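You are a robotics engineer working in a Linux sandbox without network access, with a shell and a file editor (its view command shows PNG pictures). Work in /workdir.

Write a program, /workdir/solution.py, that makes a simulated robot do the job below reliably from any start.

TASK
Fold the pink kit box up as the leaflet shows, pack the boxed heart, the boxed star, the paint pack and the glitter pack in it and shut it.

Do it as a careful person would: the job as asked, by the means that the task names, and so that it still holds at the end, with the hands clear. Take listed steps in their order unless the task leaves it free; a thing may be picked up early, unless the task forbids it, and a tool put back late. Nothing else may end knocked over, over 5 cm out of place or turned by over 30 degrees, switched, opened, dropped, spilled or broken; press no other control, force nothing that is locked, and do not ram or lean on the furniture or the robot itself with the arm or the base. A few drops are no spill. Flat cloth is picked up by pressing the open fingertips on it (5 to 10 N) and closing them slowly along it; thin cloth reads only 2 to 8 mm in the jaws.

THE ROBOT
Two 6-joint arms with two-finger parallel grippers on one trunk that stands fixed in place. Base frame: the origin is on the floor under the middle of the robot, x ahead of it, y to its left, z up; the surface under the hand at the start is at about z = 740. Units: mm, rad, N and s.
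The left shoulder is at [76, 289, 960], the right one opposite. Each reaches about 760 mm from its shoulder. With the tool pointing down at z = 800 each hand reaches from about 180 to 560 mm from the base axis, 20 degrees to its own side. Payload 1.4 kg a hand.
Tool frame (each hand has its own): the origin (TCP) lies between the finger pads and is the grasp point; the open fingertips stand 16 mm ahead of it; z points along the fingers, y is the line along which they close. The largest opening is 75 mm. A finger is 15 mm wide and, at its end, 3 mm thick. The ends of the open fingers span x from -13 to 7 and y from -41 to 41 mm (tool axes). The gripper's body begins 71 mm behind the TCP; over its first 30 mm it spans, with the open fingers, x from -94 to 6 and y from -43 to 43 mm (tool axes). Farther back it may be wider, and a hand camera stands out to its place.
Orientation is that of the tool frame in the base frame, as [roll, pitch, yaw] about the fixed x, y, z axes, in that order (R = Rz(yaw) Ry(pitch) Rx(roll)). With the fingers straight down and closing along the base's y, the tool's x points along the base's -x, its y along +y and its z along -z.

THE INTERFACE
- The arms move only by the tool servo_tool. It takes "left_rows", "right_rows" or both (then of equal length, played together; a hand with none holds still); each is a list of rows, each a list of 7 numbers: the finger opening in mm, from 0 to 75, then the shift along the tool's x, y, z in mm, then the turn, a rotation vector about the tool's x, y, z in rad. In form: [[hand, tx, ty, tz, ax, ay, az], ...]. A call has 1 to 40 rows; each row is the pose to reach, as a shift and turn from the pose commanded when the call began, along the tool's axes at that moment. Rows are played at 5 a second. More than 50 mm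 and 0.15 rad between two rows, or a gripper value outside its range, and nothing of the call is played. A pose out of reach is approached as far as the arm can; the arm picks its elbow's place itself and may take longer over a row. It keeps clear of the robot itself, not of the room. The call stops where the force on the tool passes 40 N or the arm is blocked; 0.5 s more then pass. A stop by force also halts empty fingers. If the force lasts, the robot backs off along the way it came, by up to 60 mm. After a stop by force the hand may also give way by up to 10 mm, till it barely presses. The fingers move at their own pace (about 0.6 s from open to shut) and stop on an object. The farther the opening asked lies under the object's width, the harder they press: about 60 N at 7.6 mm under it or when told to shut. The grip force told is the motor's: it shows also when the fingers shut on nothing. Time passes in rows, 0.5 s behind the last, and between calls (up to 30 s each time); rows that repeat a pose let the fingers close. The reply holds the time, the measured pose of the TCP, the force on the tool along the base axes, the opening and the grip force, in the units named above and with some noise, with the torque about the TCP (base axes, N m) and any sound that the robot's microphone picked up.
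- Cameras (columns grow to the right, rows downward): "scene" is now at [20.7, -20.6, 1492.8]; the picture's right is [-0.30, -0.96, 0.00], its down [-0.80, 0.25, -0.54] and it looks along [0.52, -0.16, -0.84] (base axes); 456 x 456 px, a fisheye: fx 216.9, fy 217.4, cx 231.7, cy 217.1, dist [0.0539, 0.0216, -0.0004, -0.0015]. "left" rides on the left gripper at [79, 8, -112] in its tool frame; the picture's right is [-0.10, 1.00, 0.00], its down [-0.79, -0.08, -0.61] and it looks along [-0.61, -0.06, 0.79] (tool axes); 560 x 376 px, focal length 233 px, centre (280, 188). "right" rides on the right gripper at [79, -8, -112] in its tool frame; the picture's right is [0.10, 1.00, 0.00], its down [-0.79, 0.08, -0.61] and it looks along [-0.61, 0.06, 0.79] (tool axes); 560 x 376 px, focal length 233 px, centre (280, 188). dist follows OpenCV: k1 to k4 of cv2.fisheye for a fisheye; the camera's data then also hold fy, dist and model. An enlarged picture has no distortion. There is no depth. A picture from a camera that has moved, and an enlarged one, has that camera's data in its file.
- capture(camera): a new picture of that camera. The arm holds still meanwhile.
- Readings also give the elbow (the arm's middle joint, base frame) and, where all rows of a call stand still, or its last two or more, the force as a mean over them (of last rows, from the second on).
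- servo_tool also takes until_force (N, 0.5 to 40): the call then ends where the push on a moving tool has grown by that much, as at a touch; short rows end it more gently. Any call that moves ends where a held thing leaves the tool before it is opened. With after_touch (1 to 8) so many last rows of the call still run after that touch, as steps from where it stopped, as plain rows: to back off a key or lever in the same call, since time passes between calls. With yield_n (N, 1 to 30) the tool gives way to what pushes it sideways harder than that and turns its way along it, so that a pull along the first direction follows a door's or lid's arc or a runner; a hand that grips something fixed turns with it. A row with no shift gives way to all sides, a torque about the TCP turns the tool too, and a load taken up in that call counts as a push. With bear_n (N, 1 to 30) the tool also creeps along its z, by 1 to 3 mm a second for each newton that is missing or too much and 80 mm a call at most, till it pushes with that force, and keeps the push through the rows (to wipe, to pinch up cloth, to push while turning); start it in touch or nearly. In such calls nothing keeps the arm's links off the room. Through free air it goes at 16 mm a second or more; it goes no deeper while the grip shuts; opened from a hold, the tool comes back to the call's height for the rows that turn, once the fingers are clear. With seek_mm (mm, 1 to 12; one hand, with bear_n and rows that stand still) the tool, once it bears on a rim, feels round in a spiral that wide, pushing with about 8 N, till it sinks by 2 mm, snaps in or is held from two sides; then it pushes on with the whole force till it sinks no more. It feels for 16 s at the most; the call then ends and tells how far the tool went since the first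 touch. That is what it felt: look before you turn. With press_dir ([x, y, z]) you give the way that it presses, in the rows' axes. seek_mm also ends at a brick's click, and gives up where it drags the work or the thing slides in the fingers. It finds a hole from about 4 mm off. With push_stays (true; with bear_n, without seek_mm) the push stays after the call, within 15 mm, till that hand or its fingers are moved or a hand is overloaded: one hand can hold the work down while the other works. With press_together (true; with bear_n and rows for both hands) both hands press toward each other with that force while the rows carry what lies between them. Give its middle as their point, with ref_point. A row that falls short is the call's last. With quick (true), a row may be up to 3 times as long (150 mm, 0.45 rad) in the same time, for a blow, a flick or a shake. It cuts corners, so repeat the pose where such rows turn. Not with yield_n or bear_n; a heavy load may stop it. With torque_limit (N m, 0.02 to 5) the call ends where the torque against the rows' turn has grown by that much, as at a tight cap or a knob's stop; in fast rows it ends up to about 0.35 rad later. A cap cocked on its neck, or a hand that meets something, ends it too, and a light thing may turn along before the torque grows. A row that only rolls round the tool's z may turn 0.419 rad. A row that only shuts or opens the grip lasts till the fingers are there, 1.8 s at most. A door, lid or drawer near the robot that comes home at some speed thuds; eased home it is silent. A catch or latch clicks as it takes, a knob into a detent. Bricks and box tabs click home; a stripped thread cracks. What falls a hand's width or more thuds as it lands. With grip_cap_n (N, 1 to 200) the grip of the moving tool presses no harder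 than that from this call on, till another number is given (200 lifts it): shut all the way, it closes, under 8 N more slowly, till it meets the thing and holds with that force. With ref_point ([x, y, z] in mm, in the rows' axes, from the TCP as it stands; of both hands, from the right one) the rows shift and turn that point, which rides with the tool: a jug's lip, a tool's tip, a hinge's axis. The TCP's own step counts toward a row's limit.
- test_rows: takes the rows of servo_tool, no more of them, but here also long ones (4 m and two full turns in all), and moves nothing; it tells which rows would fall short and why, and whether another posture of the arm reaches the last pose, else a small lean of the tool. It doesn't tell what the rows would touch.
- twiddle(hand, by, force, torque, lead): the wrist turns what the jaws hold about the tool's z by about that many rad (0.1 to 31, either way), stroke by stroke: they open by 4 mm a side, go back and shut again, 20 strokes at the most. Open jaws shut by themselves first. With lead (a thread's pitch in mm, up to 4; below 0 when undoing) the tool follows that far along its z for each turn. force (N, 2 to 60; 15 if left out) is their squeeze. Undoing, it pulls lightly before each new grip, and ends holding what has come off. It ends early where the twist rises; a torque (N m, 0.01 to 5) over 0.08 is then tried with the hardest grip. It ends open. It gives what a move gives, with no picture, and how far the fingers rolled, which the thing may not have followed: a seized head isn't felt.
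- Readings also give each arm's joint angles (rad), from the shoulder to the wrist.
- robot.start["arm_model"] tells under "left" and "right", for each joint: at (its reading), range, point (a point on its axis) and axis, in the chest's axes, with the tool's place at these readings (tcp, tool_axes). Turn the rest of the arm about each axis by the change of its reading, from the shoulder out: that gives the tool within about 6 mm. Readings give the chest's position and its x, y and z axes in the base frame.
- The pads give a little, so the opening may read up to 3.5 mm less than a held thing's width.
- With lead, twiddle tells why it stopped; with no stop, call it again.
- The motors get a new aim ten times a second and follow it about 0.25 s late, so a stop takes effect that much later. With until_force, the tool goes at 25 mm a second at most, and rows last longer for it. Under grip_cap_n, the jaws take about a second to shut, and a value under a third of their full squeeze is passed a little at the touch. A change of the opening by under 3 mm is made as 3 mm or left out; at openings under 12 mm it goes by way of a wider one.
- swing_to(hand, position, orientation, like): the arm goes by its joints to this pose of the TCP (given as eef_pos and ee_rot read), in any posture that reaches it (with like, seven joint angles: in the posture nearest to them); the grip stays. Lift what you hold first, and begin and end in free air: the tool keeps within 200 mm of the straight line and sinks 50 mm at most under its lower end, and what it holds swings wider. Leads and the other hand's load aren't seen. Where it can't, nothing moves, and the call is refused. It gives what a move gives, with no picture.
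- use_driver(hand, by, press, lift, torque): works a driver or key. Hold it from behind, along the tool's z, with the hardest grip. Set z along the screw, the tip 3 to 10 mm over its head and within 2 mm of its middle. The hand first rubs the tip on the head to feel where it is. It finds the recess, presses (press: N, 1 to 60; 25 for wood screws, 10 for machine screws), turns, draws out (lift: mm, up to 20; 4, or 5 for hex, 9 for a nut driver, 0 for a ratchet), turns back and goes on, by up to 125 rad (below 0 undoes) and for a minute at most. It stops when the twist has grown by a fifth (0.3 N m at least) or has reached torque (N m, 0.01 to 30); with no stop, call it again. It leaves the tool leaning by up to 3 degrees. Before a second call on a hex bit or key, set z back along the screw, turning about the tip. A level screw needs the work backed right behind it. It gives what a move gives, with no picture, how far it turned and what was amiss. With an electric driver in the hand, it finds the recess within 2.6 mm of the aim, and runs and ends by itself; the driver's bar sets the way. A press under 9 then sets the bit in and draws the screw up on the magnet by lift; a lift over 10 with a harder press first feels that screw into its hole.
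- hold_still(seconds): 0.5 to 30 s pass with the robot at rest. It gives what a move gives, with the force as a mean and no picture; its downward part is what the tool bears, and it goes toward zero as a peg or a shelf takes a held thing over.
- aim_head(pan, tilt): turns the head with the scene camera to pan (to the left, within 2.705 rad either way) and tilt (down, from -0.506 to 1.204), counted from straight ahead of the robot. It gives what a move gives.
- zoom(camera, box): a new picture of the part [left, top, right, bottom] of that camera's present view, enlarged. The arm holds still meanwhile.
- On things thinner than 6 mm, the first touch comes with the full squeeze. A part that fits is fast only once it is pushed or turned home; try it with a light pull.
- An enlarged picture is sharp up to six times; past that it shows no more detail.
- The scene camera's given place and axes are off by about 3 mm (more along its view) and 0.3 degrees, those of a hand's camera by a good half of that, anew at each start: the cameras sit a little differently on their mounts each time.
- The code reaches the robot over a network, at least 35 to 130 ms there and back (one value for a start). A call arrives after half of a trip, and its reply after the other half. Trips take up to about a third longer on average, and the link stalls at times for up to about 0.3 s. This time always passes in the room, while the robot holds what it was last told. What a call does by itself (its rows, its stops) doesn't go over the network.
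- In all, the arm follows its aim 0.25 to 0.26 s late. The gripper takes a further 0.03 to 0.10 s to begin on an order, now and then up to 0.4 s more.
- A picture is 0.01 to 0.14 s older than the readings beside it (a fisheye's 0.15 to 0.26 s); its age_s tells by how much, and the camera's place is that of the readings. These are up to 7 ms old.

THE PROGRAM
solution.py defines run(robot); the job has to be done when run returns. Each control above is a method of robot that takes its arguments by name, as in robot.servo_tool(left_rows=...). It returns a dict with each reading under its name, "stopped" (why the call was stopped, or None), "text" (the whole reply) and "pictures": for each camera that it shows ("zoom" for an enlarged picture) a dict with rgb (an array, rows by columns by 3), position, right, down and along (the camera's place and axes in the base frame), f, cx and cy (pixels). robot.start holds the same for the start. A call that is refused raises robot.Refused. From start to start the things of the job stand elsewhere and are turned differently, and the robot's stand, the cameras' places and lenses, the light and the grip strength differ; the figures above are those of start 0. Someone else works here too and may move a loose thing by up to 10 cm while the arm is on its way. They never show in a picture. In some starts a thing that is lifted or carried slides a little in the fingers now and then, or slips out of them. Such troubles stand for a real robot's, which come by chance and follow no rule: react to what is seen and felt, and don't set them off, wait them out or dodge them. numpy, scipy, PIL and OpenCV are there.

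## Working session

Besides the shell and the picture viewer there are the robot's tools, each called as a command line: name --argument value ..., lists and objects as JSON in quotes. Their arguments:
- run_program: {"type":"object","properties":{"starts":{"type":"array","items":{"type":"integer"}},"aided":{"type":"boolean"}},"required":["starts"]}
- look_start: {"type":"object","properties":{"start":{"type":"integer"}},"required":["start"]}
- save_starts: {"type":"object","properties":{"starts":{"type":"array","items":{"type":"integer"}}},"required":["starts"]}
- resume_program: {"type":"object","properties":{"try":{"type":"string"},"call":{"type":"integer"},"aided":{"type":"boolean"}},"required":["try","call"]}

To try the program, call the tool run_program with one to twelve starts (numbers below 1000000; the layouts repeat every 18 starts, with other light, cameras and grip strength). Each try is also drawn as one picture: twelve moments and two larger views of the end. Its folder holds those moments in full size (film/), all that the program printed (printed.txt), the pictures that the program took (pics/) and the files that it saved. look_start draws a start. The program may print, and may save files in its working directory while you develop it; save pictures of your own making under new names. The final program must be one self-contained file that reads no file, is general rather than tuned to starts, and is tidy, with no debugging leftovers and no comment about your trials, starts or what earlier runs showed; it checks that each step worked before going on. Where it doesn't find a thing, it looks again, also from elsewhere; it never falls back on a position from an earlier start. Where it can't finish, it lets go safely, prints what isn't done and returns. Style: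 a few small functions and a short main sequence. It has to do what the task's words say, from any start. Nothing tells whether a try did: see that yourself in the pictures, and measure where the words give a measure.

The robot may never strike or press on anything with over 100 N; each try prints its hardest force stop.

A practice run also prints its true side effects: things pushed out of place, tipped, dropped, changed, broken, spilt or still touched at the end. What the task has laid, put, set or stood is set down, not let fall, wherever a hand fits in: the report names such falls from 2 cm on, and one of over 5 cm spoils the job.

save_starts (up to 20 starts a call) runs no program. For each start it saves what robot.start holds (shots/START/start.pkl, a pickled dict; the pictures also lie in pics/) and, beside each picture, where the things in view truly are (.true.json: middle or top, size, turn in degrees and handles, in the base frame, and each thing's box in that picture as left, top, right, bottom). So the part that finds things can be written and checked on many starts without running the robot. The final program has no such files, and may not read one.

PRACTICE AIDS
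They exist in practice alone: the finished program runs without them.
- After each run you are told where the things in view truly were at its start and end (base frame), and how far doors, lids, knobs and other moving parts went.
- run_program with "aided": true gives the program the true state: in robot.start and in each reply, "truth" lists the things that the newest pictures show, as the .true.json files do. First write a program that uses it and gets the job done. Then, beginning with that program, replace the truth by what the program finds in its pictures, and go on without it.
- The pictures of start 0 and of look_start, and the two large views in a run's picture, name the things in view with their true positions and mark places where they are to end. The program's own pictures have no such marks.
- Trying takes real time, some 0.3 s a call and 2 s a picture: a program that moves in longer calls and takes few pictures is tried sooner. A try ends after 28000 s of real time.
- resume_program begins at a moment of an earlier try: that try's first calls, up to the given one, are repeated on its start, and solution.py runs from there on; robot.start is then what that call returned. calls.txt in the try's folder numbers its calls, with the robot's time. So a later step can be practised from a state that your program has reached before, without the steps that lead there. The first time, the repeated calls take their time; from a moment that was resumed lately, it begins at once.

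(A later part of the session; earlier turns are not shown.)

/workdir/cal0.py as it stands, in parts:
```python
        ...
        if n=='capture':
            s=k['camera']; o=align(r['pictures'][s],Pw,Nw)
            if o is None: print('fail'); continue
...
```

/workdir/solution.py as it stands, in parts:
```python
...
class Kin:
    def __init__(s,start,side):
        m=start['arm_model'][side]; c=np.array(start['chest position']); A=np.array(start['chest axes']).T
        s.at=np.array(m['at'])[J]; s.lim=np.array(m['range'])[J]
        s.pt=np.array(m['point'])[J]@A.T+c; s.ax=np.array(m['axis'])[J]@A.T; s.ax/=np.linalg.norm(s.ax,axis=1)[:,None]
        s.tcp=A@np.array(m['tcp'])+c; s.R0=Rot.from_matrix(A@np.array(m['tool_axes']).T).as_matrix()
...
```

```bash
cd /workdir
mkdir -p src; cat > src/a_base.py <<'E'
import cv2
import numpy as np
from scipy.ndimage import map_coordinates
from scipy.spatial.transform import Rotation

TABLE = 740.0
CARD = 2.6
UP = np.array([0.0, 0.0, 1.0])
TIP = np.array([2.0, 0.0, 16.0])
JOINTS = [0, 1, 3, 4, 5, 6]
SAG = np.radians([0, 0.07, 0.17, 0.6, 0.5, 0])


class Failed(Exception):
    """A step that could not be done."""


def vec(*v):
    return np.array(v, float)


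def unit(v):
    return np.asarray(v, float) / np.linalg.norm(v)


def turn(v):
    return cv2.Rodrigues(np.asarray(v, float))[0]


def rotvec(R):
    return Rotation.from_matrix(R).as_rotvec()


def cross(a, b):
    return np.array([a[1] * b[2] - a[2] * b[1], a[2] * b[0] - a[0] * b[2], a[0] * b[1] - a[1] * b[0]])


def attitude(yaw, lean=0.0, toward=0.0):
    """Tool axes: fingers down and turned by yaw, then leant so that they point toward a bearing (degrees)."""
    t = np.radians(toward)
    tilt = turn(np.radians(lean) * vec(np.sin(t), -np.cos(t), 0))
    return tilt @ turn(np.radians(yaw) * UP) @ np.diag([-1.0, 1.0, -1.0])


class Arm:
    """One arm: its kinematics, the errors of its readings and the pose last commanded."""

    def __init__(self, start, side):
        model = start["arm_model"][side]
        chest = np.array(start["chest position"])
        self.side = side
        self.home = np.array(model["at"])[JOINTS]
        self.limits = np.array(model["range"])[JOINTS]
        self.points = np.array(model["point"])[JOINTS] + chest
        self.axes = [unit(a) for a in np.array(model["axis"])[JOINTS]]
        self.tcp = np.array(model["tcp"]) + chest
        self.tool = Rotation.from_matrix(np.array(model["tool_axes"]).T).as_matrix()
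        self.errors = np.zeros(12)
        self.read(start)
        self.resync()
        self.grip = min(75.0, self.opening)

    def read(self, reply):
        self.q = np.array(reply[self.side + "_joint angles"])[JOINTS]
        self.seen = (np.array(reply[self.side + "_eef_pos"]),
                     Rotation.from_euler("xyz", reply[self.side + "_ee_rot"]).as_matrix())
        self.opening = reply[self.side + "_opening"]
        self.force = np.array(reply[self.side + "_force"])

    def resync(self):
        """Take the pose that was reached as the commanded one."""
        self.told, self.q_told = self.seen, self.q
        self.aim = self.where()

    def chain(self, q):
        """TCP, tool axes, joint points and joint axes at these joint angles."""
        R, t, points, axes = np.eye(3), np.zeros(3), [], []
        for axis, point, angle in zip(self.axes, self.points, q - self.home):
            points.append(R @ point + t)
            axes.append(R @ axis)
            Q = turn(axis * angle)
            t, R = t + R @ (point - Q @ point), R @ Q
        return R @ self.tcp + t, R @ self.tool, np.array(points), np.array(axes)

    def bent(self, q):
        """The chain as it truly stands, with gravity's sag and the calibrated errors."""
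        p, R, P, A = self.chain(q)
        masses = [(1, 1.3, (P[1] + P[2]) / 2), (2, 1.0, (P[2] + P[3]) / 2), (3, 0.7, P[4]),
                  (5, 0.8, p + R @ vec(-44, 0, -90))]
        load = [9.8e-3 * A[j] @ cross(UP, sum(m * (c - P[j]) for link, m, c in masses if link >= j))
                for j in range(6)]
        p, R, P, A = self.chain(q + self.errors[:6] + SAG * load)
        return p + self.errors[6:9], R, P + self.errors[6:9], A

    def where(self):
        """True place of the fingertips and true tool axes."""
        p, R = self.bent(self.q)[:2]
        return p + R @ TIP, R

    def solve(self, tip, R, q):
        """Joint readings that truly give this pose, and what is left of the error."""
        for _ in range(40):
            p, S, P, A = self.bent(q)
            p = p + S @ TIP
            miss = np.r_[tip - p, 200 * rotvec(R @ S.T)]
            if np.linalg.norm(miss) < 0.1:
                break
            J = np.vstack([np.cross(A, p - P).T, 200 * A.T])
            step = np.linalg.solve(J.T @ J + 50 * np.eye(6), J.T @ miss)
            q = np.clip(q + step * min(1, 0.4 / np.abs(step).max()), self.limits[:, 0] + 0.03, self.limits[:, 1] - 0.03)
        return q, np.linalg.norm(miss)
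E
cat > src/b_move.py <<'E'


def between(a, b, step, swing=0.125):
    """Poses (tip, axes, opening) from a to b, in rows no longer than step."""
    w = rotvec(a[1].T @ b[1])
    n = int(max(1, np.ceil(np.linalg.norm(b[0] - a[0]) / step), np.ceil(np.linalg.norm(w) / swing)))
    return [(a[0] + (b[0] - a[0]) * k / n, a[1] @ turn(w * k / n), b[2]) for k in range(1, n + 1)]


class Rig:
    """The robot with its two calibrated arms."""

    def __init__(self, robot):
        self.robot = robot
        self.left, self.right = Arm(robot.start, "left"), Arm(robot.start, "right")
        self.arms = (self.left, self.right)
        self.heard = ""

    def path(self, arm, stops, step):
        last, poses = (*arm.aim, arm.grip), []
        for stop in stops:
            stop = [old if new is None else new for old, new in zip(last, (*stop, None, None))]
            poses += between(last, stop, step)
            last = poses[-1]
        q, rows = arm.q_told, []
        for tip, R, grip in poses:
            q, miss = arm.solve(tip, R, q)
            if miss > 3:
                raise Failed(f"the {arm.side} hand does not reach {tip.round()} {q.round(2)}")
            rows.append((tip, R, grip, q))
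        return rows

    def play(self, paths, **options):
        n = max(map(len, paths.values()))
        paths = {arm: rows + rows[-1:] * (n - len(rows)) for arm, rows in paths.items()}
        for first in range(0, n, 40):
            call = {}
            for arm, rows in paths.items():
                p0, R0 = arm.told
                call[arm.side + "_rows"] = out = []
                for tip, R, grip, q in rows[first:first + 40]:
                    p, S = arm.chain(q)[:2]
                    out.append([float(v) for v in (grip, *(R0.T @ (p - p0)), *rotvec(R0.T @ S))])
                arm.told, arm.q_told, arm.aim, arm.grip = (p, S), q, (tip, R), grip
            reply = self.robot.servo_tool(**call, **options)
            self.heard = reply["text"]
            for arm in self.arms:
                arm.read(reply)
            if reply["stopped"] or "out of reach" in reply["text"]:
                for arm in paths:
                    arm.resync()
                return False
        return True

    def go(self, arm, *stops, step=35, **options):
        return self.play({arm: self.path(arm, stops, step)}, **options)

    def both(self, stops, step=35):
        return self.play({arm: self.path(arm, way, step) for arm, way in stops.items()})
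E
cat > src/c_see.py <<'E'


BLANK = [[(0, 257.5), (65, 257.5), (77.5, 221), (82.5, 221), (83, 214), (118.5, 200.5), (118.5, 154),
          (104.5, 128.5), (96, 119.5), (89, 115.5)],
         [(90, 111.5), (119, 111.5), (129.5, 91.5), (129.5, 59), (131.5, 58.5), (131.5, -58.5), (129.5, -59),
          (129.5, -97), (119, -116), (90, -116)],
         [(83.2, -116), (81, -156), (65.5, -156), (63, -159.3), (33, -159.3), (30, -156), (0, -156)]]


class Frame:
    """The box's place on the table: x to its right side, y toward its lid, z up from the table."""

    def __init__(self, x, y, yaw):
        self.origin, self.yaw, self.R = vec(x, y, TABLE), yaw, turn(yaw * UP)

    def at(self, *p):
        return self.origin + self.R @ vec(*p)

    def local(self, p):
        return (p - self.origin) @ self.R


class View:
    """A picture with its camera."""

    def __init__(self, picture):
        self.rgb = picture["rgb"]
        self.eye = np.array(picture["position"], float)
        self.R = Rotation.from_matrix(np.array([picture[k] for k in ("right", "down", "along")]).T).as_matrix()
        self.f, self.centre = picture["f"], vec(picture["cx"], picture["cy"]) - 0.5
        log = np.log(cv2.GaussianBlur(self.rgb.astype(np.float32), (0, 0), 0.8) + 8)
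        self.pink = log[..., 0] + log[..., 2] - 2 * log[..., 1]

    def project(self, points):
        c = (points - self.eye) @ self.R
        return self.centre + self.f * c[..., :2] / np.maximum(c[..., 2:], 1)


def blank_outline(box):
    points, normals = [], []
    for line in BLANK:
        for a, b in zip(np.array(line), np.array(line[1:])):
            n, d = int(np.linalg.norm(b - a) // 6), unit(b - a)
            for k in range(n):
                x, y = a + (b - a) * (k + 0.5) / n
                for s in (1, -1):
                    points.append(box.at(s * x, y, CARD))
                    normals.append(box.R @ vec(-s * d[1], d[0], 0))
    return np.array(points), np.array(normals)


def edge_offsets(view, u, n, reach):
    """How far along each normal the picture turns from pink to wood, and whether it does."""
    s = np.arange(-reach - 2, reach + 2.01, 0.5)
    q = u[:, None] + s[None, :, None] * n[:, None]
    v = map_coordinates(view.pink, [q[..., 1], q[..., 0]], order=1, cval=np.nan)
    s, rows = s[4:-4], np.arange(len(u))
    step = np.nan_to_num(np.where((v[:, :-8] > 0.15) & (v[:, 8:] < -0.1), v[:, :-8] - v[:, 8:], 0))
    slope = np.nan_to_num(v[:, 2:-6] - v[:, 6:-2]) * (step > 0)
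    k = np.argmax(slope * (1 - 0.3 * np.abs(s) / reach), 1)
    w = np.maximum(slope - 0.5 * slope[rows, k][:, None], 0) * (np.abs(s - s[k][:, None]) <= 2)
    return (w * s).sum(1) / (w.sum(1) + 1e-9), step[rows, k] > 0.35


def locate_camera(view, box):
    """Moves the view's camera till the flat blank's outline fits; gives the fit's information matrix."""
    points, normals = blank_outline(box)
    eye0, R0 = view.eye, view.R
    prior = np.diag([1 / 10 ** 2] * 3 + [1 / 60 ** 2] * 3)
    for reach in (35, 30, 25, 18, 12, 8, 5, 4, 3, 3):
        u = view.project(points)
        t = view.project(points + np.cross(UP, normals)) - u
        n = np.c_[t[:, 1], -t[:, 0]] / (np.linalg.norm(t, axis=1)[:, None] + 1e-9)
        n *= np.sign(np.sum(n * (view.project(points + normals) - u), 1))[:, None]
        d, good = edge_offsets(view, u, n, reach)
        if good.sum() < 30:
            return None
        moves = [np.broadcast_to(e, points.shape) for e in np.eye(3)]
        moves += [np.cross(e * 1e-3, points - view.eye) for e in np.eye(3)]
        J = np.array([np.sum((view.project(points - m) - u) * n, 1) for m in moves]).T[good]
        d, x, sofar = d[good], np.zeros(6), np.r_[view.eye - eye0, 1e3 * rotvec(view.R @ R0.T)]
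        for _ in range(10):
            w = 1 / ((reach / 5) ** 2 + (d - J @ x) ** 2)
            info = J.T @ (J * w[:, None]) + prior
            x = np.linalg.solve(info, J.T @ (w * d) - prior @ sofar)
        view.eye, view.R = view.eye + x[:3], turn(x[3:] * 1e-3) @ view.R
    return info if np.median(np.abs(d - J @ x)) < 0.5 else None


def hand_view(rig, arm):
    """A picture of the hand's camera, placed by the calibrated arm."""
    view = View(rig.robot.capture(camera=arm.side)["pictures"][arm.side])
    p0, R0 = arm.seen
    view.mount = R0.T @ (view.eye - p0), R0.T @ view.R
    view.q = arm.q
    view.eye, view.R = camera_pose(arm, view)
    return view


def camera_pose(arm, view):
    p, R = arm.bent(view.q)[:2]
    return p + R @ (view.mount[0] + arm.errors[9:]), R @ view.mount[1]


def fit_errors(arm, fits):
    """Joint offsets, base shift and camera shift that explain where the hand's camera truly was."""
    spread = np.r_[np.radians([0.5, 1, 1, 2, 2, 4]), 8, 8, 8, 1.7, 1.7, 1.7]

    def misses():
        out = []
        for view, info in fits:
            eye, R = camera_pose(arm, view)
            noise = np.linalg.inv(info) + np.diag([0.7 ** 2] * 3 + [3.0 ** 2] * 3)
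            out.append(np.linalg.solve(np.linalg.cholesky(noise), np.r_[view.eye - eye, 1e3 * rotvec(view.R @ R.T)]))
        return np.concatenate(out + [arm.errors / spread])

    for _ in range(3):
        r, base, J = misses(), arm.errors, []
        for e in np.diag(spread * 0.01):
            arm.errors = base + e
            J.append((misses() - r) / 0.01)
        arm.errors = base - spread * np.linalg.lstsq(np.array(J).T, r, rcond=None)[0]
    p, R = arm.bent(arm.q_told)[:2]
    arm.aim = p + R @ TIP, R
    return np.sqrt(np.mean(misses() ** 2))


def calibrate(rig, arm, box):
    s = 1 if arm is rig.right else -1
    fits = []
    for yaw, lean, toward, height in ((20, 10, 180, 150), (-20, 25, 90, 110), (45, 35, 45, 100), (90, 20, 130, 110),
                                      (130, 30, 90, 90), (60, 0, 0, 80), (0, 25, -20, 110)):
        R = attitude(s * yaw, lean, s * toward)
        sight, eye = R @ unit([-0.3, 0, 0.95]), R @ vec(77, 0, -128)
        tip = box.at(0, 20, 0) - sight * (height + eye[2]) / -sight[2] - eye
        try:
            rig.go(arm, (tip, R, 0))
        except Failed as e:
            print(e)
            continue
        view = hand_view(rig, arm)
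        info = locate_camera(view, box)
        if info is not None:
            fits.append((view, info))
            rms = fit_errors(arm, fits)
    print(arm.side, len(fits), round(rms, 2), np.degrees(arm.errors[:6]).round(1), arm.errors[6:].round(1))
E
cat > src/dev.py <<'E'


# ---------------------------------------------------------------- dev only
import pickle, base64, traceback, zlib
np.set_printoptions(precision=1, suppress=True, linewidth=170)
class Rec:
    def __init__(s,robot,n0=0):
        s.r=robot; s.start=robot.start; s.Refused=robot.Refused; s.log=[('start',{},robot.start)]; s.n=n0; s.truth={}; s.cps={}; s.note(robot.start)
    def note(s,r):
        for t in r.get('truth') or []: s.truth[t['name'].replace('pink kit box ','')]=t
    def __getattr__(s,n):
        f=getattr(s.r,n)
        def call(**k):
            r=f(**k); s.n+=1; s.log.append((n,k,r)); s.note(r)
            if n=='servo_tool':
                x=[l for l in r['text'].split('\n') if not l.startswith(('left_','right_','chest','head','time')) and 'joints allow' not in l]
                if x: print('  [%d]'%s.n,' | '.join(x)[:260])
            return r
        return call
    def save(s):
        pickle.dump(s.log,open('log.pkl','wb')); pickle.dump(s.cps,open('cps.pkl','wb'))
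SHORT={'left side':'LS','right side':'RS','left front ear':'LF','right front ear':'RF','left back ear':'LB','right back ear':'RB','front wall':'FW','wall top':'WT','inner wall':'IW','back wall':'BW','lid':'LID','left lid wing':'LW','right lid wing':'RW','lid flap':'FL'}
def true_box(rig):
    t=rig.robot.truth['pink kit box']; return Frame(t['centre'][0],t['centre'][1],np.radians(t['yaw']))
def snap(rig,label='',size=120,cam=None):
    b=true_box(rig); st=rig.scene
    c=(b.at(0,20,20)-st['position']); c=np.array([c@st['right'],c@st['down'],c@st['along']]); th=np.arctan2(np.hypot(*c[:2]),c[2]); u=vec(st['cx'],st['cy'])+st['f']*th*unit(c[:2])
    r=rig.robot.zoom(camera='scene',box=[float(u[0]-size/2),float(u[1]-size/2),float(u[0]+size/2),float(u[1]+size/2)])
    if cam: rig.robot.capture(camera=cam)
    seen={t['name'].replace('pink kit box ','') for t in r.get('truth') or []}
    T=rig.robot.truth; t=T['pink kit box']
    print('%d %s: box %s %.0f t%.0f |'%(rig.robot.n,label,vec(*t['centre']).astype(int),t['yaw'],t['tilt']),' '.join('%s%s%.0f'%(v,'=' if k in seen else '~',T[k]['now']) for k,v in SHORT.items() if k in T and abs(T[k]['now'])>1))
def tell(arm,box,label=''):
    print('  ',label,arm.side[0],'aim',box.local(arm.aim[0]),'is',box.local(arm.where()[0]),'F',arm.force@box.R,'o',arm.opening)
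def checkpoint(rig,name):
    d={k:v for k,v in rig.__dict__.items() if k!='robot'}
    rig.robot.cps[name]=(rig.robot.n,rig.robot.truth.copy(),pickle.dumps(plain(d)))
def plain(o,memo=None):
    memo={} if memo is None else memo
    if id(o) in memo: return memo[id(o)]
    if type(o).__name__ in('Arm','Frame','View'):
        memo[id(o)]=r={'__c':type(o).__name__}; r.update({k:plain(v,memo) for k,v in o.__dict__.items()}); return r
    if isinstance(o,dict): return {k:plain(v,memo) for k,v in o.items() if not(isinstance(k,str) and k=='rgb')}
    if isinstance(o,(list,tuple)): return type(o)(plain(v,memo) for v in o)
    return o
def unplain(o,memo):
    if id(o) in memo: return memo[id(o)]
    if isinstance(o,dict) and '__c' in o:
        memo[id(o)]=r=object.__new__(globals()[o['__c']]); r.__dict__.update({k:unplain(v,memo) for k,v in o.items() if k!='__c'}); return r
    if isinstance(o,dict): return {k:unplain(v,memo) for k,v in o.items()}
    if isinstance(o,(list,tuple)): return type(o)(unplain(v,memo) for v in o)
    return o
def run(robot):
    if RESUME:
        n,truth,d=pickle.loads(base64.b64decode(RESUME)); robot=Rec(robot,n); robot.truth={**truth,**robot.truth}
        rig=object.__new__(Rig); rig.__dict__.update(unplain(pickle.loads(d),{})); rig.robot=robot
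    else:
        robot=Rec(robot); rig=Rig(robot)
    try: experiment(rig)
    except Exception: print(traceback.format_exc()[-700:])
    finally:
        robot.save(); print('cps',{k:v[0] for k,v in robot.cps.items()})
E
cat > build.py <<'E'
"""build.py exp.py [run checkpoint] -> solution.py (dev build)"""
import sys,glob,pickle,base64
s=''.join(open(f).read() for f in sorted(glob.glob('src/?_*.py')))+open('src/dev.py').read()+open(sys.argv[1]).read()
res=None
if len(sys.argv)>2:
    cp=pickle.load(open(glob.glob(f'runs/{sys.argv[2]}*/cps.pkl')[0],'rb'))[sys.argv[3]]; res=base64.b64encode(pickle.dumps(cp)).decode(); print('resume at call',cp[0])
s+=f'\nRESUME={res!r}\n'
compile(s,'solution.py','exec'); open('solution.py','w').write(s)
E
cat > sheet.py <<'E'
"""sheet.py run [first last] [cols] [px] -> v/s.png of the program's pictures"""
import sys,glob,os
from PIL import Image,ImageDraw
d=glob.glob(f'runs/{sys.argv[1]}*')[0]; a=[int(x) for x in sys.argv[2:]]+[None]*4
fs=[f for f in sorted(glob.glob(d+'/pics/*.png')) if (a[0] or 1)<=int(os.path.basename(f).split('_')[0])<=(a[1] or 9999)]
c=a[2] or 4; px=a[3] or 400
W=Image.new('RGB',(c*px,-(-len(fs)//c)*px))
for i,f in enumerate(fs):
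    im=Image.open(f).convert('RGB'); im=im.resize((px,px*im.height//im.width),Image.LANCZOS); ImageDraw.Draw(im).text((3,3),os.path.basename(f)[:-4],fill='yellow'); W.paste(im,(i%c*px,i//c*px))
W.save('v/s.png'); print(len(fs))
E
cat > e1.py <<'E'
def prep(rig):
    L,R=rig.arms
    rig.both({L:[(vec(330,330,950),attitude(0),0)],R:[(vec(330,-330,950),attitude(0),0)]})
    rig.robot.aim_head(pan=0.0,tilt=1.1); rig.scene=rig.robot.capture(camera='scene')['pictures']['scene']
    rig.box=true_box(rig)
    for a,s in((R,-1),(L,1)):
        calibrate(rig,a,rig.box); rig.go(a,(vec(330,s*280,900),attitude(0),0))
    checkpoint(rig,'cal')
def experiment(rig):
    if not RESUME: prep(rig)
    L,R=rig.arms; b=rig.box
    RL=attitude(-45,30,-90); RR=attitude(0,35,90)
    rig.both({L:[(b.at(-30,0,40),RL)],R:[(b.at(145,0,30),RR)]})
    tell(L,b);tell(R,b)
    for z in(10,5,2,0,-2,-4,-6):
        rig.both({L:[(b.at(-30,0,z),)],R:[(b.at(145,0,z),)]},step=10); tell(L,b);tell(R,b)
    checkpoint(rig,'down')
    rig.go(R,(b.at(145,0,-1),))
    for x,z in((135,-1),(131,-1),(128,-1),(126,4),(123,9),(115,9)):
        rig.go(R,(b.at(x,0,z),),step=3); tell(R,b); snap(rig)
    def arc(a,r=30,off=5): 
        a=np.radians(a); return b.at(86.5+r*np.cos(a)+off*np.sin(a),0,1.3+r*np.sin(a)-off*np.cos(a))
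    for a in(60,90,120,140):
        rig.go(R,*[(arc(x),) for x in range(40,a+1,10)],step=8); tell(R,b); snap(rig,'to %d'%a)
        rig.go(R,*[(arc(x),) for x in range(a-10,29,-10)],(b.at(120,0,9),),step=8); snap(rig,'rel')
    rig.robot.hold_still(seconds=20); snap(rig,'later')
E
python3 build.py e1.py
```

```text
(no output)
```

run_program --starts '[8]' --aided true

```text
start 8: the program ran to its end; ended at 102 s after 68 calls; force stops 0; side effects: order box is still touched; picture: runs/005_start8/film.png
truly, at the start (base frame, mm): pink kit box middle [373.0, 9.0, 741.0], turned -87.0 degrees; boxed heart middle [361.0, 209.0, 748.0], turned 75.0 degrees; pink kit box inside top [375.0, 9.0, 743.0], turned -87.0 degrees; boxed star middle [572.0, 210.0, 748.0], turned -112.0 degrees; paint pack middle [297.0, -260.0, 748.0], turned 64.0 degrees; glitter pack middle [399.0, -236.0, 748.0], turned -81.0 degrees; pink kit box right front ear middle [292.0, -105.0, 741.0], turned to -0.0 degrees (shut 90.0, open 0.0); pink kit box right side middle [379.0, -100.0, 741.0], turned to 0.0 degrees (shut 90.0, open 0.0); pink kit box front wall middle [289.0, 4.0, 741.0], turned to -0.0 degrees (shut 90.0, open 0.0); pink kit box wall top middle [263.0, 3.0, 741.0], turned to -0.0 degrees (shut 90.0, open 0.0); pink kit box inner wall middle [238.0, 2.0, 741.0], turned to 0.0 degrees (shut 90.0, open 0.0); pink kit box right back ear middle [463.0, -96.0, 741.0], turned to 0.0 degrees (shut 90.0, open 0.0); pink kit box back wall middle [458.0, 13.0, 741.0], turned to -0.0 degrees (shut 90.0, open 0.0); pink kit box right lid wing middle [544.0, -81.0, 741.0], turned to 0.0 degrees (shut 90.0, open 0.0); pink kit box left front ear middle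 [281.0, 113.0, 741.0], turned to -0.0 degrees (shut 90.0, open 0.0); pink kit box left side middle [368.0, 118.0, 741.0], turned to 0.0 degrees (shut 90.0, open 0.0)
truly, at the end (base frame, mm): pink kit box middle [374.0, 8.0, 741.0], turned -87.0 degrees; boxed heart middle [361.0, 209.0, 748.0], turned 75.0 degrees; pink kit box inside top [375.0, 8.0, 743.0], turned -87.0 degrees; boxed star middle [572.0, 210.0, 748.0], turned -112.0 degrees; paint pack middle [297.0, -260.0, 748.0], turned 64.0 degrees; glitter pack middle [399.0, -236.0, 748.0], turned -81.0 degrees; pink kit box right side middle [379.0, -101.0, 742.0], turned to 0.0 degrees (shut 90.0, open 0.0); pink kit box left side middle [368.0, 117.0, 741.0], turned to 0.0 degrees (shut 90.0, open 0.0); pink kit box right back ear middle [463.0, -97.0, 742.0], turned to 0.0 degrees (shut 90.0, open 0.0); pink kit box right front ear middle [293.0, -105.0, 742.0], turned to 0.0 degrees (shut 90.0, open 0.0); pink kit box back wall middle [458.0, 12.0, 741.0], turned to 0.0 degrees (shut 90.0, open 0.0); pink kit box front wall middle [290.0, 4.0, 741.0], turned to 0.0 degrees (shut 90.0, open 0.0); pink kit box left back ear middle [452.0, 121.0, 741.0], turned to 0.0 degrees (shut 90.0, open 0.0); pink kit box left front ear middle [281.0, 112.0, 742.0], turned to 0.0 degrees (shut 90.0, open 0.0); pink kit box wall top middle [264.0, 2.0, 742.0], turned to -0.0 degrees (shut 90.0, open 0.0); pink kit box inner wall middle [238.0, 1.0, 742.0], turned to -0.0 degrees (shut 90.0, open 0.0)
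truly, parts that move: pink kit box right front ear turns from 90 (shut) to 0 (open) degrees: -0 at the start, -0 to -0 on the way, 0 at the end; pink kit box right side turns from 90 (shut) to 0 (open) degrees: 0 at the start, 0 to 0 on the way, 0 at the end; pink kit box front wall turns from 90 (shut) to 0 (open) degrees: -0 at the start, -0 to -0 on the way, 0 at the end; pink kit box wall top turns from 90 (shut) to 0 (open) degrees: -0 at the start, -0 to -0 on the way, -0 at the end; pink kit box inner wall turns from 90 (shut) to 0 (open) degrees: 0 at the start, 0 to 0 on the way, -0 at the end; pink kit box right back ear turns from 90 (shut) to 0 (open) degrees: 0 at the start, 0 to 0 on the way, 0 at the end; pink kit box back wall turns from 90 (shut) to 0 (open) degrees: -0 at the start, -0 to -0 on the way, 0 at the end; pink kit box right lid wing turns from 90 (shut) to 0 (open) degrees: 0 at the start, 0 to 0 on the way, 0 at the end
    l aim [-30.  -0.  40.] is [-32.3   0.3  39.3] F [-1.7 -2.1  0.4] o 0.0
    r aim [145.  -0.  30.] is [147.3  -0.8  32.9] F [-0.4  0.6  0.4] o 0.0
    l aim [-30.  -0.  10.] is [-31.4   1.   11. ] F [0.8 0.8 0.2] o 0.0
    r aim [145.  -0.  10.] is [146.5  -0.2  11.2] F [ 0.  -3.6  0.7] o 0.0
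    l aim [-30.  -0.   5.] is [-31.5   0.8   6.2] F [-1.  -0.6  0.2] o 0.0
    r aim [145.  -0.   5.] is [145.8  -0.6   5.4] F [ 0.1 -0.6  0.6] o 0.0
    l aim [-30.  -0.   2.] is [-31.3   0.6   4.9] F [-1.1 -1.6  1.9] o 0.0
    r aim [145.  -0.   2.] is [145.4  -0.2   3.1] F [ 0.6 -0.5 -0.5] o 0.0
    l aim [-30.  -0.   0.] is [-31.5   0.7   4.8] F [-1.5 -0.2  2.7] o 0.0
    r aim [145.  -0.   0.] is [145.8  -0.6   1. ] F [-0.7  0.6 -0.8] o 0.0
    l aim [-30.  -0.  -2.] is [-31.    0.9   4.9] F [-2.1 -1.7  4.6] o 0.0
    r aim [145.  -0.  -2.] is [145.7   0.    0.7] F [-0.1 -1.7  2. ] o 0.0
    l aim [-30.  -0.  -4.] is [-31.2   0.9   4.8] F [-2.7 -2.8  7. ] o 0.0
    r aim [145.  -0.  -4.] is [145.3  -0.1   0. ] F [ 1.  -0.4  2.9] o 0.0
    l aim [-30.  -0.  -6.] is [-30.6   0.3   4.8] F [-2.  -2.   6.2] o 0.0
    r aim [145.  -0.  -6.] is [145.3  -0.1   0. ] F [ 1.3 -0.5  3.1] o 0.0
    r aim [135.   0.  -1.] is [135.5   0.5   0.7] F [ 0.2 -2.4  1.5] o 0.0
40 : box [374   8 741] -87 t0 | 
    r aim [131.  -0.  -1.] is [134.3   0.9   1. ] F [ 2.1 -1.   1.1] o 0.0
42 : box [374   8 741] -87 t0 | 
    r aim [128.   0.  -1.] is [133.8   0.3   1. ] F [ 3.8 -0.9  1.9] o 0.0
44 : box [374   8 741] -87 t0 | 
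    r aim [126.   0.   4.] is [133.9   0.8   0.8] F [3.3 0.7 0.7] o 0.0
46 : box [374   8 741] -87 t0 | 
    r aim [123.  -0.   9.] is [133.7  -1.2   1.9] F [ 1.8  2.2 -1.3] o 0.0
48 : box [374   8 741] -87 t0 | 
    r aim [115.   0.   9.] is [132.   -1.    2.8] F [ 5.8 -0.4  2. ] o 0.0
50 : box [374   8 741] -87 t0 | 
    r aim [105.8  -0.   24.8] is [111.3  -1.6  19.7] F [ 0.2 -0.1 -1.4] o 0.0
52 to 60: box [374   8 741] -87 t0 | 
54 rel: box [374   8 741] -87 t0 | 
    r aim [91.5 -0.  31.3] is [92.4 -3.8 29.1] F [-0.3  1.9 -1.7] o 0.0
56 to 90: box [374   8 741] -87 t0 | 
58 rel: box [374   8 741] -87 t0 | 
    r aim [75.8  0.  29.8] is [78.4 -2.7 29.5] F [ 0.3 -0.6  0.7] o 0.0
60 to 120: box [374   8 741] -87 t0 | 
62 rel: box [374   8 741] -87 t0 | 
    r aim [66.7 -0.  24.4] is [68.8 -0.8 25.1] F [ 0.1 -1.7  0.7] o 0.0
64 to 140: box [374   8 741] -87 t0 | 
66 rel: box [374   8 741] -87 t0 | 
68 later: box [374   8 741] -87 t0 | 
cps {'cal': 29, 'down': 37}
```

```bash
cd /workdir; head -5 runs/005_start8/printed.txt; python3 sheet.py 005 46 52 4 456
```

```text
the right hand does not reach [395. -55. 901.] [0.6 1.  0.6 1.5 1.5 0.3]
right 6 0.77 [-0.4 -1.4 -0.1  0.5 -0.1  5.6] [ 4.9 -4.3 -2.2 -0.3 -0.   2.3]
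the left hand does not reach [393.  77. 902.] [0.5 0.9 0.8 1.5 1.5 0.2]
left 6 1.0 [ 0.4 -1.3 -0.3  2.   2.4 -2.5] [ 9.6 -4.  -2.7 -1.4  1.3  2.7]
    l aim [-30.  -0.  40.] is [-32.3   0.3  39.3] F [-1.7 -2.1  0.4] o 0.0
2
```

View /workdir/v/s.png

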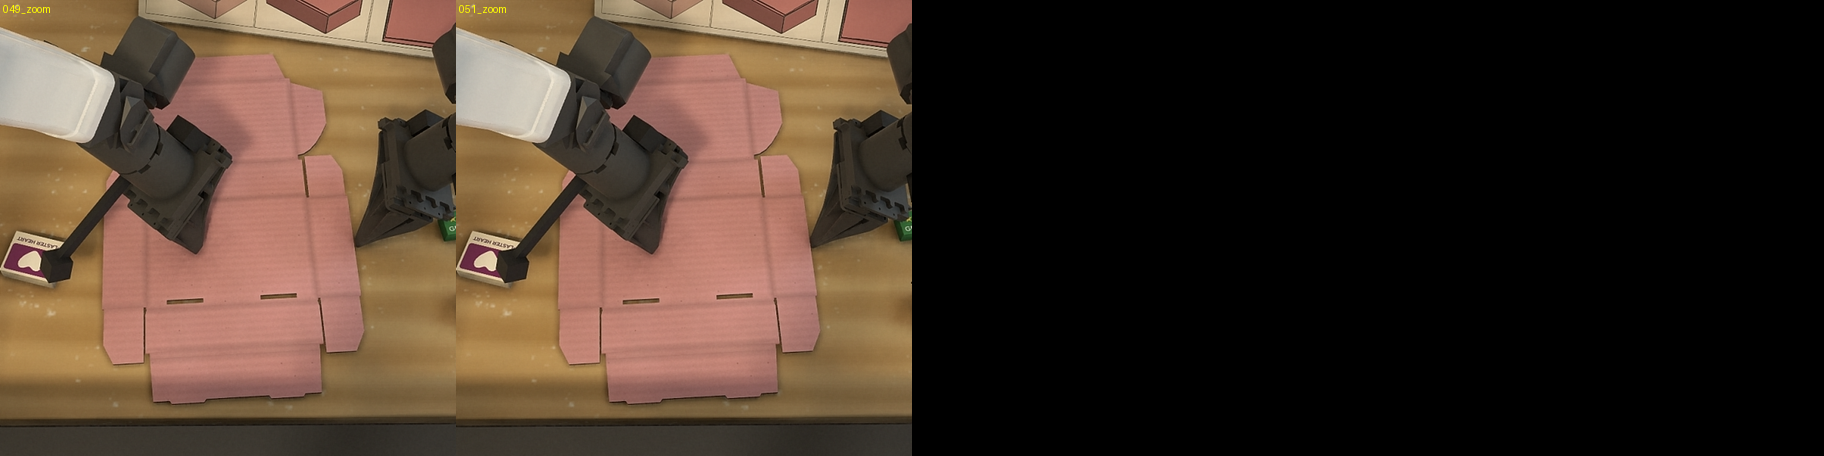

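```bash
cd /workdir; cat > e2.py <<'E'
def experiment(rig):
    L,R=rig.arms; b=rig.box
    def arc(a,r):
        a=np.radians(a); return b.at(86.5+r*np.cos(a),0,r*np.sin(a))
    rig.go(L,(b.at(-45,0,30),attitude(-45,30,-90)),(b.at(-45,0,-10),))
    for name,RR,g,lead in(('y8',attitude(3,8,93),0,(0,3)),('x0',attitude(-75,0,93),0,(5,0)),('open35',attitude(3,35,93),40,(0,-20)),('open55',attitude(3,55,93),40,(0,-20)),('-x',attitude(93,5,93),0,(-5,0))):
        s=1 if (RR@vec(0,1,0))@b.R[:,0]<0 else -1
        off=-RR@vec(lead[0],s*lead[1],0)
        if g==0: off[2]=0
        rig.go(R,(b.at(150,0,40)+off,RR,g),(b.at(145,0,5)+off,),(b.at(142,0,-2)+off,),step=15)
        rig.go(R,(b.at(122,0,-2)+off,),step=5); print(name,b.local(R.where()[0]-off),R.force@b.R)
        rig.go(R,*[(arc(a,36)+off,) for a in(5,10,15,20,25,30)],step=5); print(name,b.local(R.where()[0]-off),R.force@b.R); snap(rig,name)
        rig.go(R,(b.at(150,0,40)+off,)); snap(rig,'rel')
E
python3 build.py e2.py 005 cal
```

```text
resume at call 29
```

resume_program --try "005_start8" --call 29 --aided true

```text
start 8: the program ran to its end; ended at 90 s after 31 calls; force stops 0; side effects: order box is still touched; picture: runs/006_start8/film.png
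truly, at the start (base frame, mm): pink kit box middle [373.0, 9.0, 741.0], turned -87.0 degrees; boxed heart middle [361.0, 209.0, 748.0], turned 75.0 degrees; pink kit box inside top [375.0, 9.0, 743.0], turned -87.0 degrees; boxed star middle [572.0, 210.0, 748.0], turned -112.0 degrees; paint pack middle [297.0, -260.0, 748.0], turned 64.0 degrees; glitter pack middle [399.0, -236.0, 748.0], turned -81.0 degrees; pink kit box right front ear middle [292.0, -105.0, 741.0], turned to -0.0 degrees (shut 90.0, open 0.0); pink kit box right side middle [379.0, -100.0, 741.0], turned to 0.0 degrees (shut 90.0, open 0.0); pink kit box front wall middle [289.0, 4.0, 741.0], turned to -0.0 degrees (shut 90.0, open 0.0); pink kit box wall top middle [263.0, 3.0, 741.0], turned to -0.0 degrees (shut 90.0, open 0.0); pink kit box inner wall middle [238.0, 2.0, 741.0], turned to 0.0 degrees (shut 90.0, open 0.0); pink kit box right back ear middle [463.0, -96.0, 741.0], turned to 0.0 degrees (shut 90.0, open 0.0); pink kit box back wall middle [458.0, 13.0, 741.0], turned to -0.0 degrees (shut 90.0, open 0.0); pink kit box right lid wing middle [544.0, -81.0, 741.0], turned to 0.0 degrees (shut 90.0, open 0.0); pink kit box left front ear middle [281.0, 113.0, 741.0], turned to -0.0 degrees (shut 90.0, open 0.0); pink kit box left side middle [368.0, 118.0, 741.0], turned to 0.0 degrees (shut 90.0, open 0.0)
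truly, at the end (base frame, mm): pink kit box middle [374.0, 6.0, 741.0], turned -87.0 degrees; boxed heart middle [361.0, 209.0, 748.0], turned 75.0 degrees; pink kit box inside top [376.0, 6.0, 743.0], turned -87.0 degrees; boxed star middle [572.0, 210.0, 748.0], turned -112.0 degrees; paint pack middle [297.0, -260.0, 748.0], turned 64.0 degrees; glitter pack middle [399.0, -236.0, 748.0], turned -81.0 degrees; pink kit box left side middle [369.0, 115.0, 742.0], turned to 0.1 degrees (shut 90.0, open 0.0); pink kit box right side middle [380.0, -103.0, 742.0], turned to 0.4 degrees (shut 90.0, open 0.0); pink kit box back wall middle [458.0, 11.0, 741.0], turned to 0.0 degrees (shut 90.0, open 0.0); pink kit box left back ear middle [452.0, 119.0, 742.0], turned to 0.1 degrees (shut 90.0, open 0.0); pink kit box front wall middle [290.0, 2.0, 741.0], turned to 0.0 degrees (shut 90.0, open 0.0); pink kit box right front ear middle [293.0, -107.0, 742.0], turned to -0.0 degrees (shut 90.0, open 0.0); pink kit box left front ear middle [282.0, 111.0, 742.0], turned to -0.0 degrees (shut 90.0, open 0.0); pink kit box right back ear middle [463.0, -98.0, 742.0], turned to 0.0 degrees (shut 90.0, open 0.0); pink kit box wall top middle [264.0, 1.0, 742.0], turned to -0.0 degrees (shut 90.0, open 0.0); pink kit box inner wall middle [239.0, 0.0, 742.0], turned to -0.0 degrees (shut 90.0, open 0.0)
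truly, parts that move: pink kit box right front ear turns from 90 (shut) to 0 (open) degrees: -0 at the start, -0 to -0 on the way, -0 at the end; pink kit box right side turns from 90 (shut) to 0 (open) degrees: 0 at the start, 0 to 1.4 on the way, 0.4 at the end; pink kit box front wall turns from 90 (shut) to 0 (open) degrees: -0 at the start, -0 to -0 on the way, 0 at the end; pink kit box wall top turns from 90 (shut) to 0 (open) degrees: -0 at the start, -0 to -0 on the way, -0 at the end; pink kit box inner wall turns from 90 (shut) to 0 (open) degrees: 0 at the start, 0 to 0 on the way, -0 at the end; pink kit box right back ear turns from 90 (shut) to 0 (open) degrees: 0 at the start, 0 to 0 on the way, 0 at the end; pink kit box back wall turns from 90 (shut) to 0 (open) degrees: -0 at the start, -0 to -0 on the way, 0 at the end; pink kit box right lid wing turns from 90 (shut) to 0 (open) degrees: 0 at the start, 0 to 0 on the way, 0 at the end
y8 [131.8   1.5   0.5] [ 3.3 -1.   1.7]
y8 [120.9  -0.4  14.4] [ 1.  -2.8  0.7]
34 y8: box [374   7 741] -87 t0 | RS=1
36 rel: box [374   7 741] -87 t0 | RS=1
x0 [132.4  -0.1   0.4] [ 3.2 -2.8  3.3]
x0 [121.7  -0.7  15.7] [ 0.5 -0.4 -0.5]
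40 x0: box [374   7 741] -87 t0 | RS=1
42 rel: box [374   7 741] -87 t0 | RS=1
open35 [133.    3.5   1. ] [5.4 0.6 5.1]
open35 [121.4  -1.6  13.9] [-0.   3.  -1.4]
46 open35: box [374   7 741] -87 t0 | RS=1
48 rel: box [374   7 741] -87 t0 | RS=1
open55 [133.3   7.2   2. ] [7.4 1.1 3.5]
open55 [120.9   1.5  15. ] [-0.1  3.6 -2. ]
52 open55: box [374   7 741] -87 t0 | 
54 rel: box [374   7 741] -87 t0 | 
-x [137.5  -1.    0.4] [ 3.3 -2.   0.8]
-x [122.6  -0.9  15.2] [-0.8 -0.3 -1.5]
58 -x: box [374   6 741] -87 t0 | 
60 rel: box [374   6 741] -87 t0 | 
cps {}
```

```bash
cd /workdir; cat > e2.py <<'E'
def experiment(rig):
    L,R=rig.arms; b=rig.box
    rig.go(L,(b.at(-45,0,30),attitude(-45,30,-90)),(b.at(-45,0,-25),)); tell(L,b)
    for name,RR,g,lead in(('y3',attitude(3,3,93),0,(0,3)),('open15',attitude(3,15,93),30,(0,-15)),('x0',attitude(-75,0,93),0,(5,0))):
        s=1 if (RR@vec(0,1,0))@b.R[:,0]<0 else -1
        off=-RR@vec(lead[0],s*lead[1],0)
        if g==0: off[2]=0
        rig.go(R,(b.at(150,0,40)+off,RR,g),(b.at(145,0,5)+off,),(b.at(142,0,-2)+off,),step=15)
        rig.go(R,(b.at(110,0,-2)+off,),step=5); print(name,b.local(R.where()[0]-off),R.force@b.R)
        for z in(2,5,8,12,18):
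            rig.go(R,(b.at(110,0,z)+off,),step=1); rig.robot.capture(camera='scene'); print(z,b.local(R.where()[0]-off),R.force@b.R,rig.robot.truth['right side']['now'])
        snap(rig,name)
        rig.go(R,(b.at(150,0,40)+off,)); snap(rig,'rel')
E
python3 build.py e2.py 005 cal
```

```text
resume at call 29
```

resume_program --try "005_start8" --call 29 --aided true

```text
start 8: the program ran to its end; ended at 91 s after 46 calls; force stops 0; side effects: order box is still touched; picture: runs/007_start8/film.png
truly, at the start (base frame, mm): pink kit box middle [373.0, 9.0, 741.0], turned -87.0 degrees; boxed heart middle [361.0, 209.0, 748.0], turned 75.0 degrees; pink kit box inside top [375.0, 9.0, 743.0], turned -87.0 degrees; boxed star middle [572.0, 210.0, 748.0], turned -112.0 degrees; paint pack middle [297.0, -260.0, 748.0], turned 64.0 degrees; glitter pack middle [399.0, -236.0, 748.0], turned -81.0 degrees; pink kit box right front ear middle [292.0, -105.0, 741.0], turned to -0.0 degrees (shut 90.0, open 0.0); pink kit box right side middle [379.0, -100.0, 741.0], turned to 0.0 degrees (shut 90.0, open 0.0); pink kit box front wall middle [289.0, 4.0, 741.0], turned to -0.0 degrees (shut 90.0, open 0.0); pink kit box wall top middle [263.0, 3.0, 741.0], turned to -0.0 degrees (shut 90.0, open 0.0); pink kit box inner wall middle [238.0, 2.0, 741.0], turned to 0.0 degrees (shut 90.0, open 0.0); pink kit box right back ear middle [463.0, -96.0, 741.0], turned to 0.0 degrees (shut 90.0, open 0.0); pink kit box back wall middle [458.0, 13.0, 741.0], turned to -0.0 degrees (shut 90.0, open 0.0); pink kit box right lid wing middle [544.0, -81.0, 741.0], turned to 0.0 degrees (shut 90.0, open 0.0); pink kit box left front ear middle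 [281.0, 113.0, 741.0], turned to -0.0 degrees (shut 90.0, open 0.0); pink kit box left side middle [368.0, 118.0, 741.0], turned to 0.0 degrees (shut 90.0, open 0.0)
truly, at the end (base frame, mm): pink kit box middle [375.0, 5.0, 741.0], turned -87.0 degrees; boxed heart middle [361.0, 209.0, 748.0], turned 75.0 degrees; pink kit box inside top [376.0, 5.0, 743.0], turned -87.0 degrees; boxed star middle [572.0, 210.0, 748.0], turned -112.0 degrees; paint pack middle [297.0, -260.0, 748.0], turned 64.0 degrees; glitter pack middle [399.0, -236.0, 748.0], turned -81.0 degrees; pink kit box left side middle [369.0, 114.0, 742.0], turned to 0.1 degrees (shut 90.0, open 0.0); pink kit box right side middle [380.0, -104.0, 742.0], turned to 0.9 degrees (shut 90.0, open 0.0); pink kit box left back ear middle [453.0, 118.0, 742.0], turned to 0.1 degrees (shut 90.0, open 0.0); pink kit box back wall middle [459.0, 9.0, 741.0], turned to 0.1 degrees (shut 90.0, open 0.0); pink kit box front wall middle [290.0, 1.0, 742.0], turned to 0.0 degrees (shut 90.0, open 0.0); pink kit box right back ear middle [464.0, -100.0, 742.0], turned to 0.1 degrees (shut 90.0, open 0.0); pink kit box left front ear middle [283.0, 110.0, 742.0], turned to 0.0 degrees (shut 90.0, open 0.0); pink kit box right front ear middle [293.0, -108.0, 742.0], turned to -0.0 degrees (shut 90.0, open 0.0); pink kit box wall top middle [265.0, 0.0, 742.0], turned to -0.0 degrees (shut 90.0, open 0.0); pink kit box inner wall middle [239.0, -2.0, 742.0], turned to -0.0 degrees (shut 90.0, open 0.0)
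truly, parts that move: pink kit box right front ear turns from 90 (shut) to 0 (open) degrees: -0 at the start, -0 to -0 on the way, -0 at the end; pink kit box right side turns from 90 (shut) to 0 (open) degrees: 0 at the start, 0 to 4.8 on the way, 0.9 at the end; pink kit box front wall turns from 90 (shut) to 0 (open) degrees: -0 at the start, -0 to -0 on the way, 0 at the end; pink kit box wall top turns from 90 (shut) to 0 (open) degrees: -0 at the start, -0 to -0 on the way, -0 at the end; pink kit box inner wall turns from 90 (shut) to 0 (open) degrees: 0 at the start, 0 to 0 on the way, -0 at the end; pink kit box right back ear turns from 90 (shut) to 0 (open) degrees: 0 at the start, 0 to 0.1 on the way, 0.1 at the end; pink kit box back wall turns from 90 (shut) to 0 (open) degrees: -0 at the start, -0 to 0.1 on the way, 0.1 at the end; pink kit box right lid wing turns from 90 (shut) to 0 (open) degrees: 0 at the start, 0 to 0 on the way, 0 at the end
    l aim [-45.  -0. -25.] is [-44.    4.    2.4] F [-7.4 -2.4 18. ] o 0.0
y3 [132.3   0.5   0.4] [ 6.5 -0.5  1.8]
2 [132.5  -0.    0.5] [ 5.5 -0.5 -0.1] 0.1
5 [132.5  -0.1   1.1] [ 4.1 -1.7 -0.7] 1.5
8 [132.8   0.2   2.5] [ 4.5 -1.  -1.1] 2.6
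12 [132.6   0.6   5. ] [ 4.3  1.1 -1.4] 4.8
18 [115.   -3.2  14.1] [ 0.   0.1 -0.4] 0.0
43 y3: box [374   6 741] -87 t0 | 
45 rel: box [375   6 741] -87 t0 | 
open15 [132.9   0.6  -0.7] [ 6.1 -1.2  3.4]
2 [133.2   1.1   0.1] [ 5.  -0.4  0.8] 0.0
5 [133.3   1.1   0.1] [ 5.1  0.  -0.3] 0.0
8 [133.1   1.4   0.7] [ 5.9 -0.3 -0.7] 0.7
12 [133.5   0.7   1.6] [ 4.4  0.8 -2. ] 2.2
18 [118.   -4.1  12.8] [ 0.8 -0.3 -0.9] 0.2
58 open15: box [375   6 741] -87 t0 | 
60 rel: box [375   5 741] -87 t0 | 
x0 [133.3   0.8   0.7] [ 6.1 -1.6  4.9]
2 [133.9   0.6   1.2] [ 6.6 -1.3  0.7] 0.2
5 [134.1   0.8   1.1] [ 5.9  0.6 -0.7] 0.2
8 [133.9   0.3   1.4] [ 4.5  0.4 -0.2] 0.6
12 [133.4   1.1   4.2] [ 4.3  1.7 -2.4] 3.4
18 [114.6  -3.9  14.5] [-0.6 -0.7 -1. ] 0.9
73 x0: box [375   5 741] -87 t0 | 
75 rel: box [375   5 741] -87 t0 | 
cps {}
```

```bash
cd /workdir; cat > e2.py <<'E'
def now(rig,*names):
    rig.robot.capture(camera='scene'); return [rig.robot.truth[n]['now'] for n in names]
def experiment(rig):
    L,R=rig.arms; b=rig.box
    rig.go(L,(b.at(-45,0,30),attitude(-45,30,-90)),(b.at(-45,0,-33),)); tell(L,b)
    for name,RR,g,lead,x in(('y3',attitude(3,3,93),0,(0,3),90),):
        rig.go(R,(b.at(150,0,40),RR,g),(b.at(145,0,5),),(b.at(142,0,-2),),step=15)
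        rig.go(R,(b.at(x,0,-2),),step=5); print(name,b.local(R.where()[0]),R.force@b.R)
        for z in(8,14,20,26,32):
            rig.go(R,(b.at(x,0,z),),step=3); print(z,b.local(R.where()[0]),R.force@b.R,now(rig,'right side'))
        snap(rig,name)
        rig.go(R,(b.at(150,0,40),)); snap(rig,'rel')
    rig.go(L,(b.at(-45,0,40),)); rig.go(R,(b.at(200,0,100),))
    rig.go(L,(b.at(0,20,40),attitude(0,20,-90),60),(b.at(0,20,-6),)); tell(L,b)
    rig.go(L,(b.at(0,-115,-6),),step=15); tell(L,b)
    rig.go(L,(b.at(0,-115,40),)); snap(rig,'dragged')
    checkpoint(rig,'dragged')
E
python3 build.py e2.py 005 cal
```

```text
resume at call 29
```

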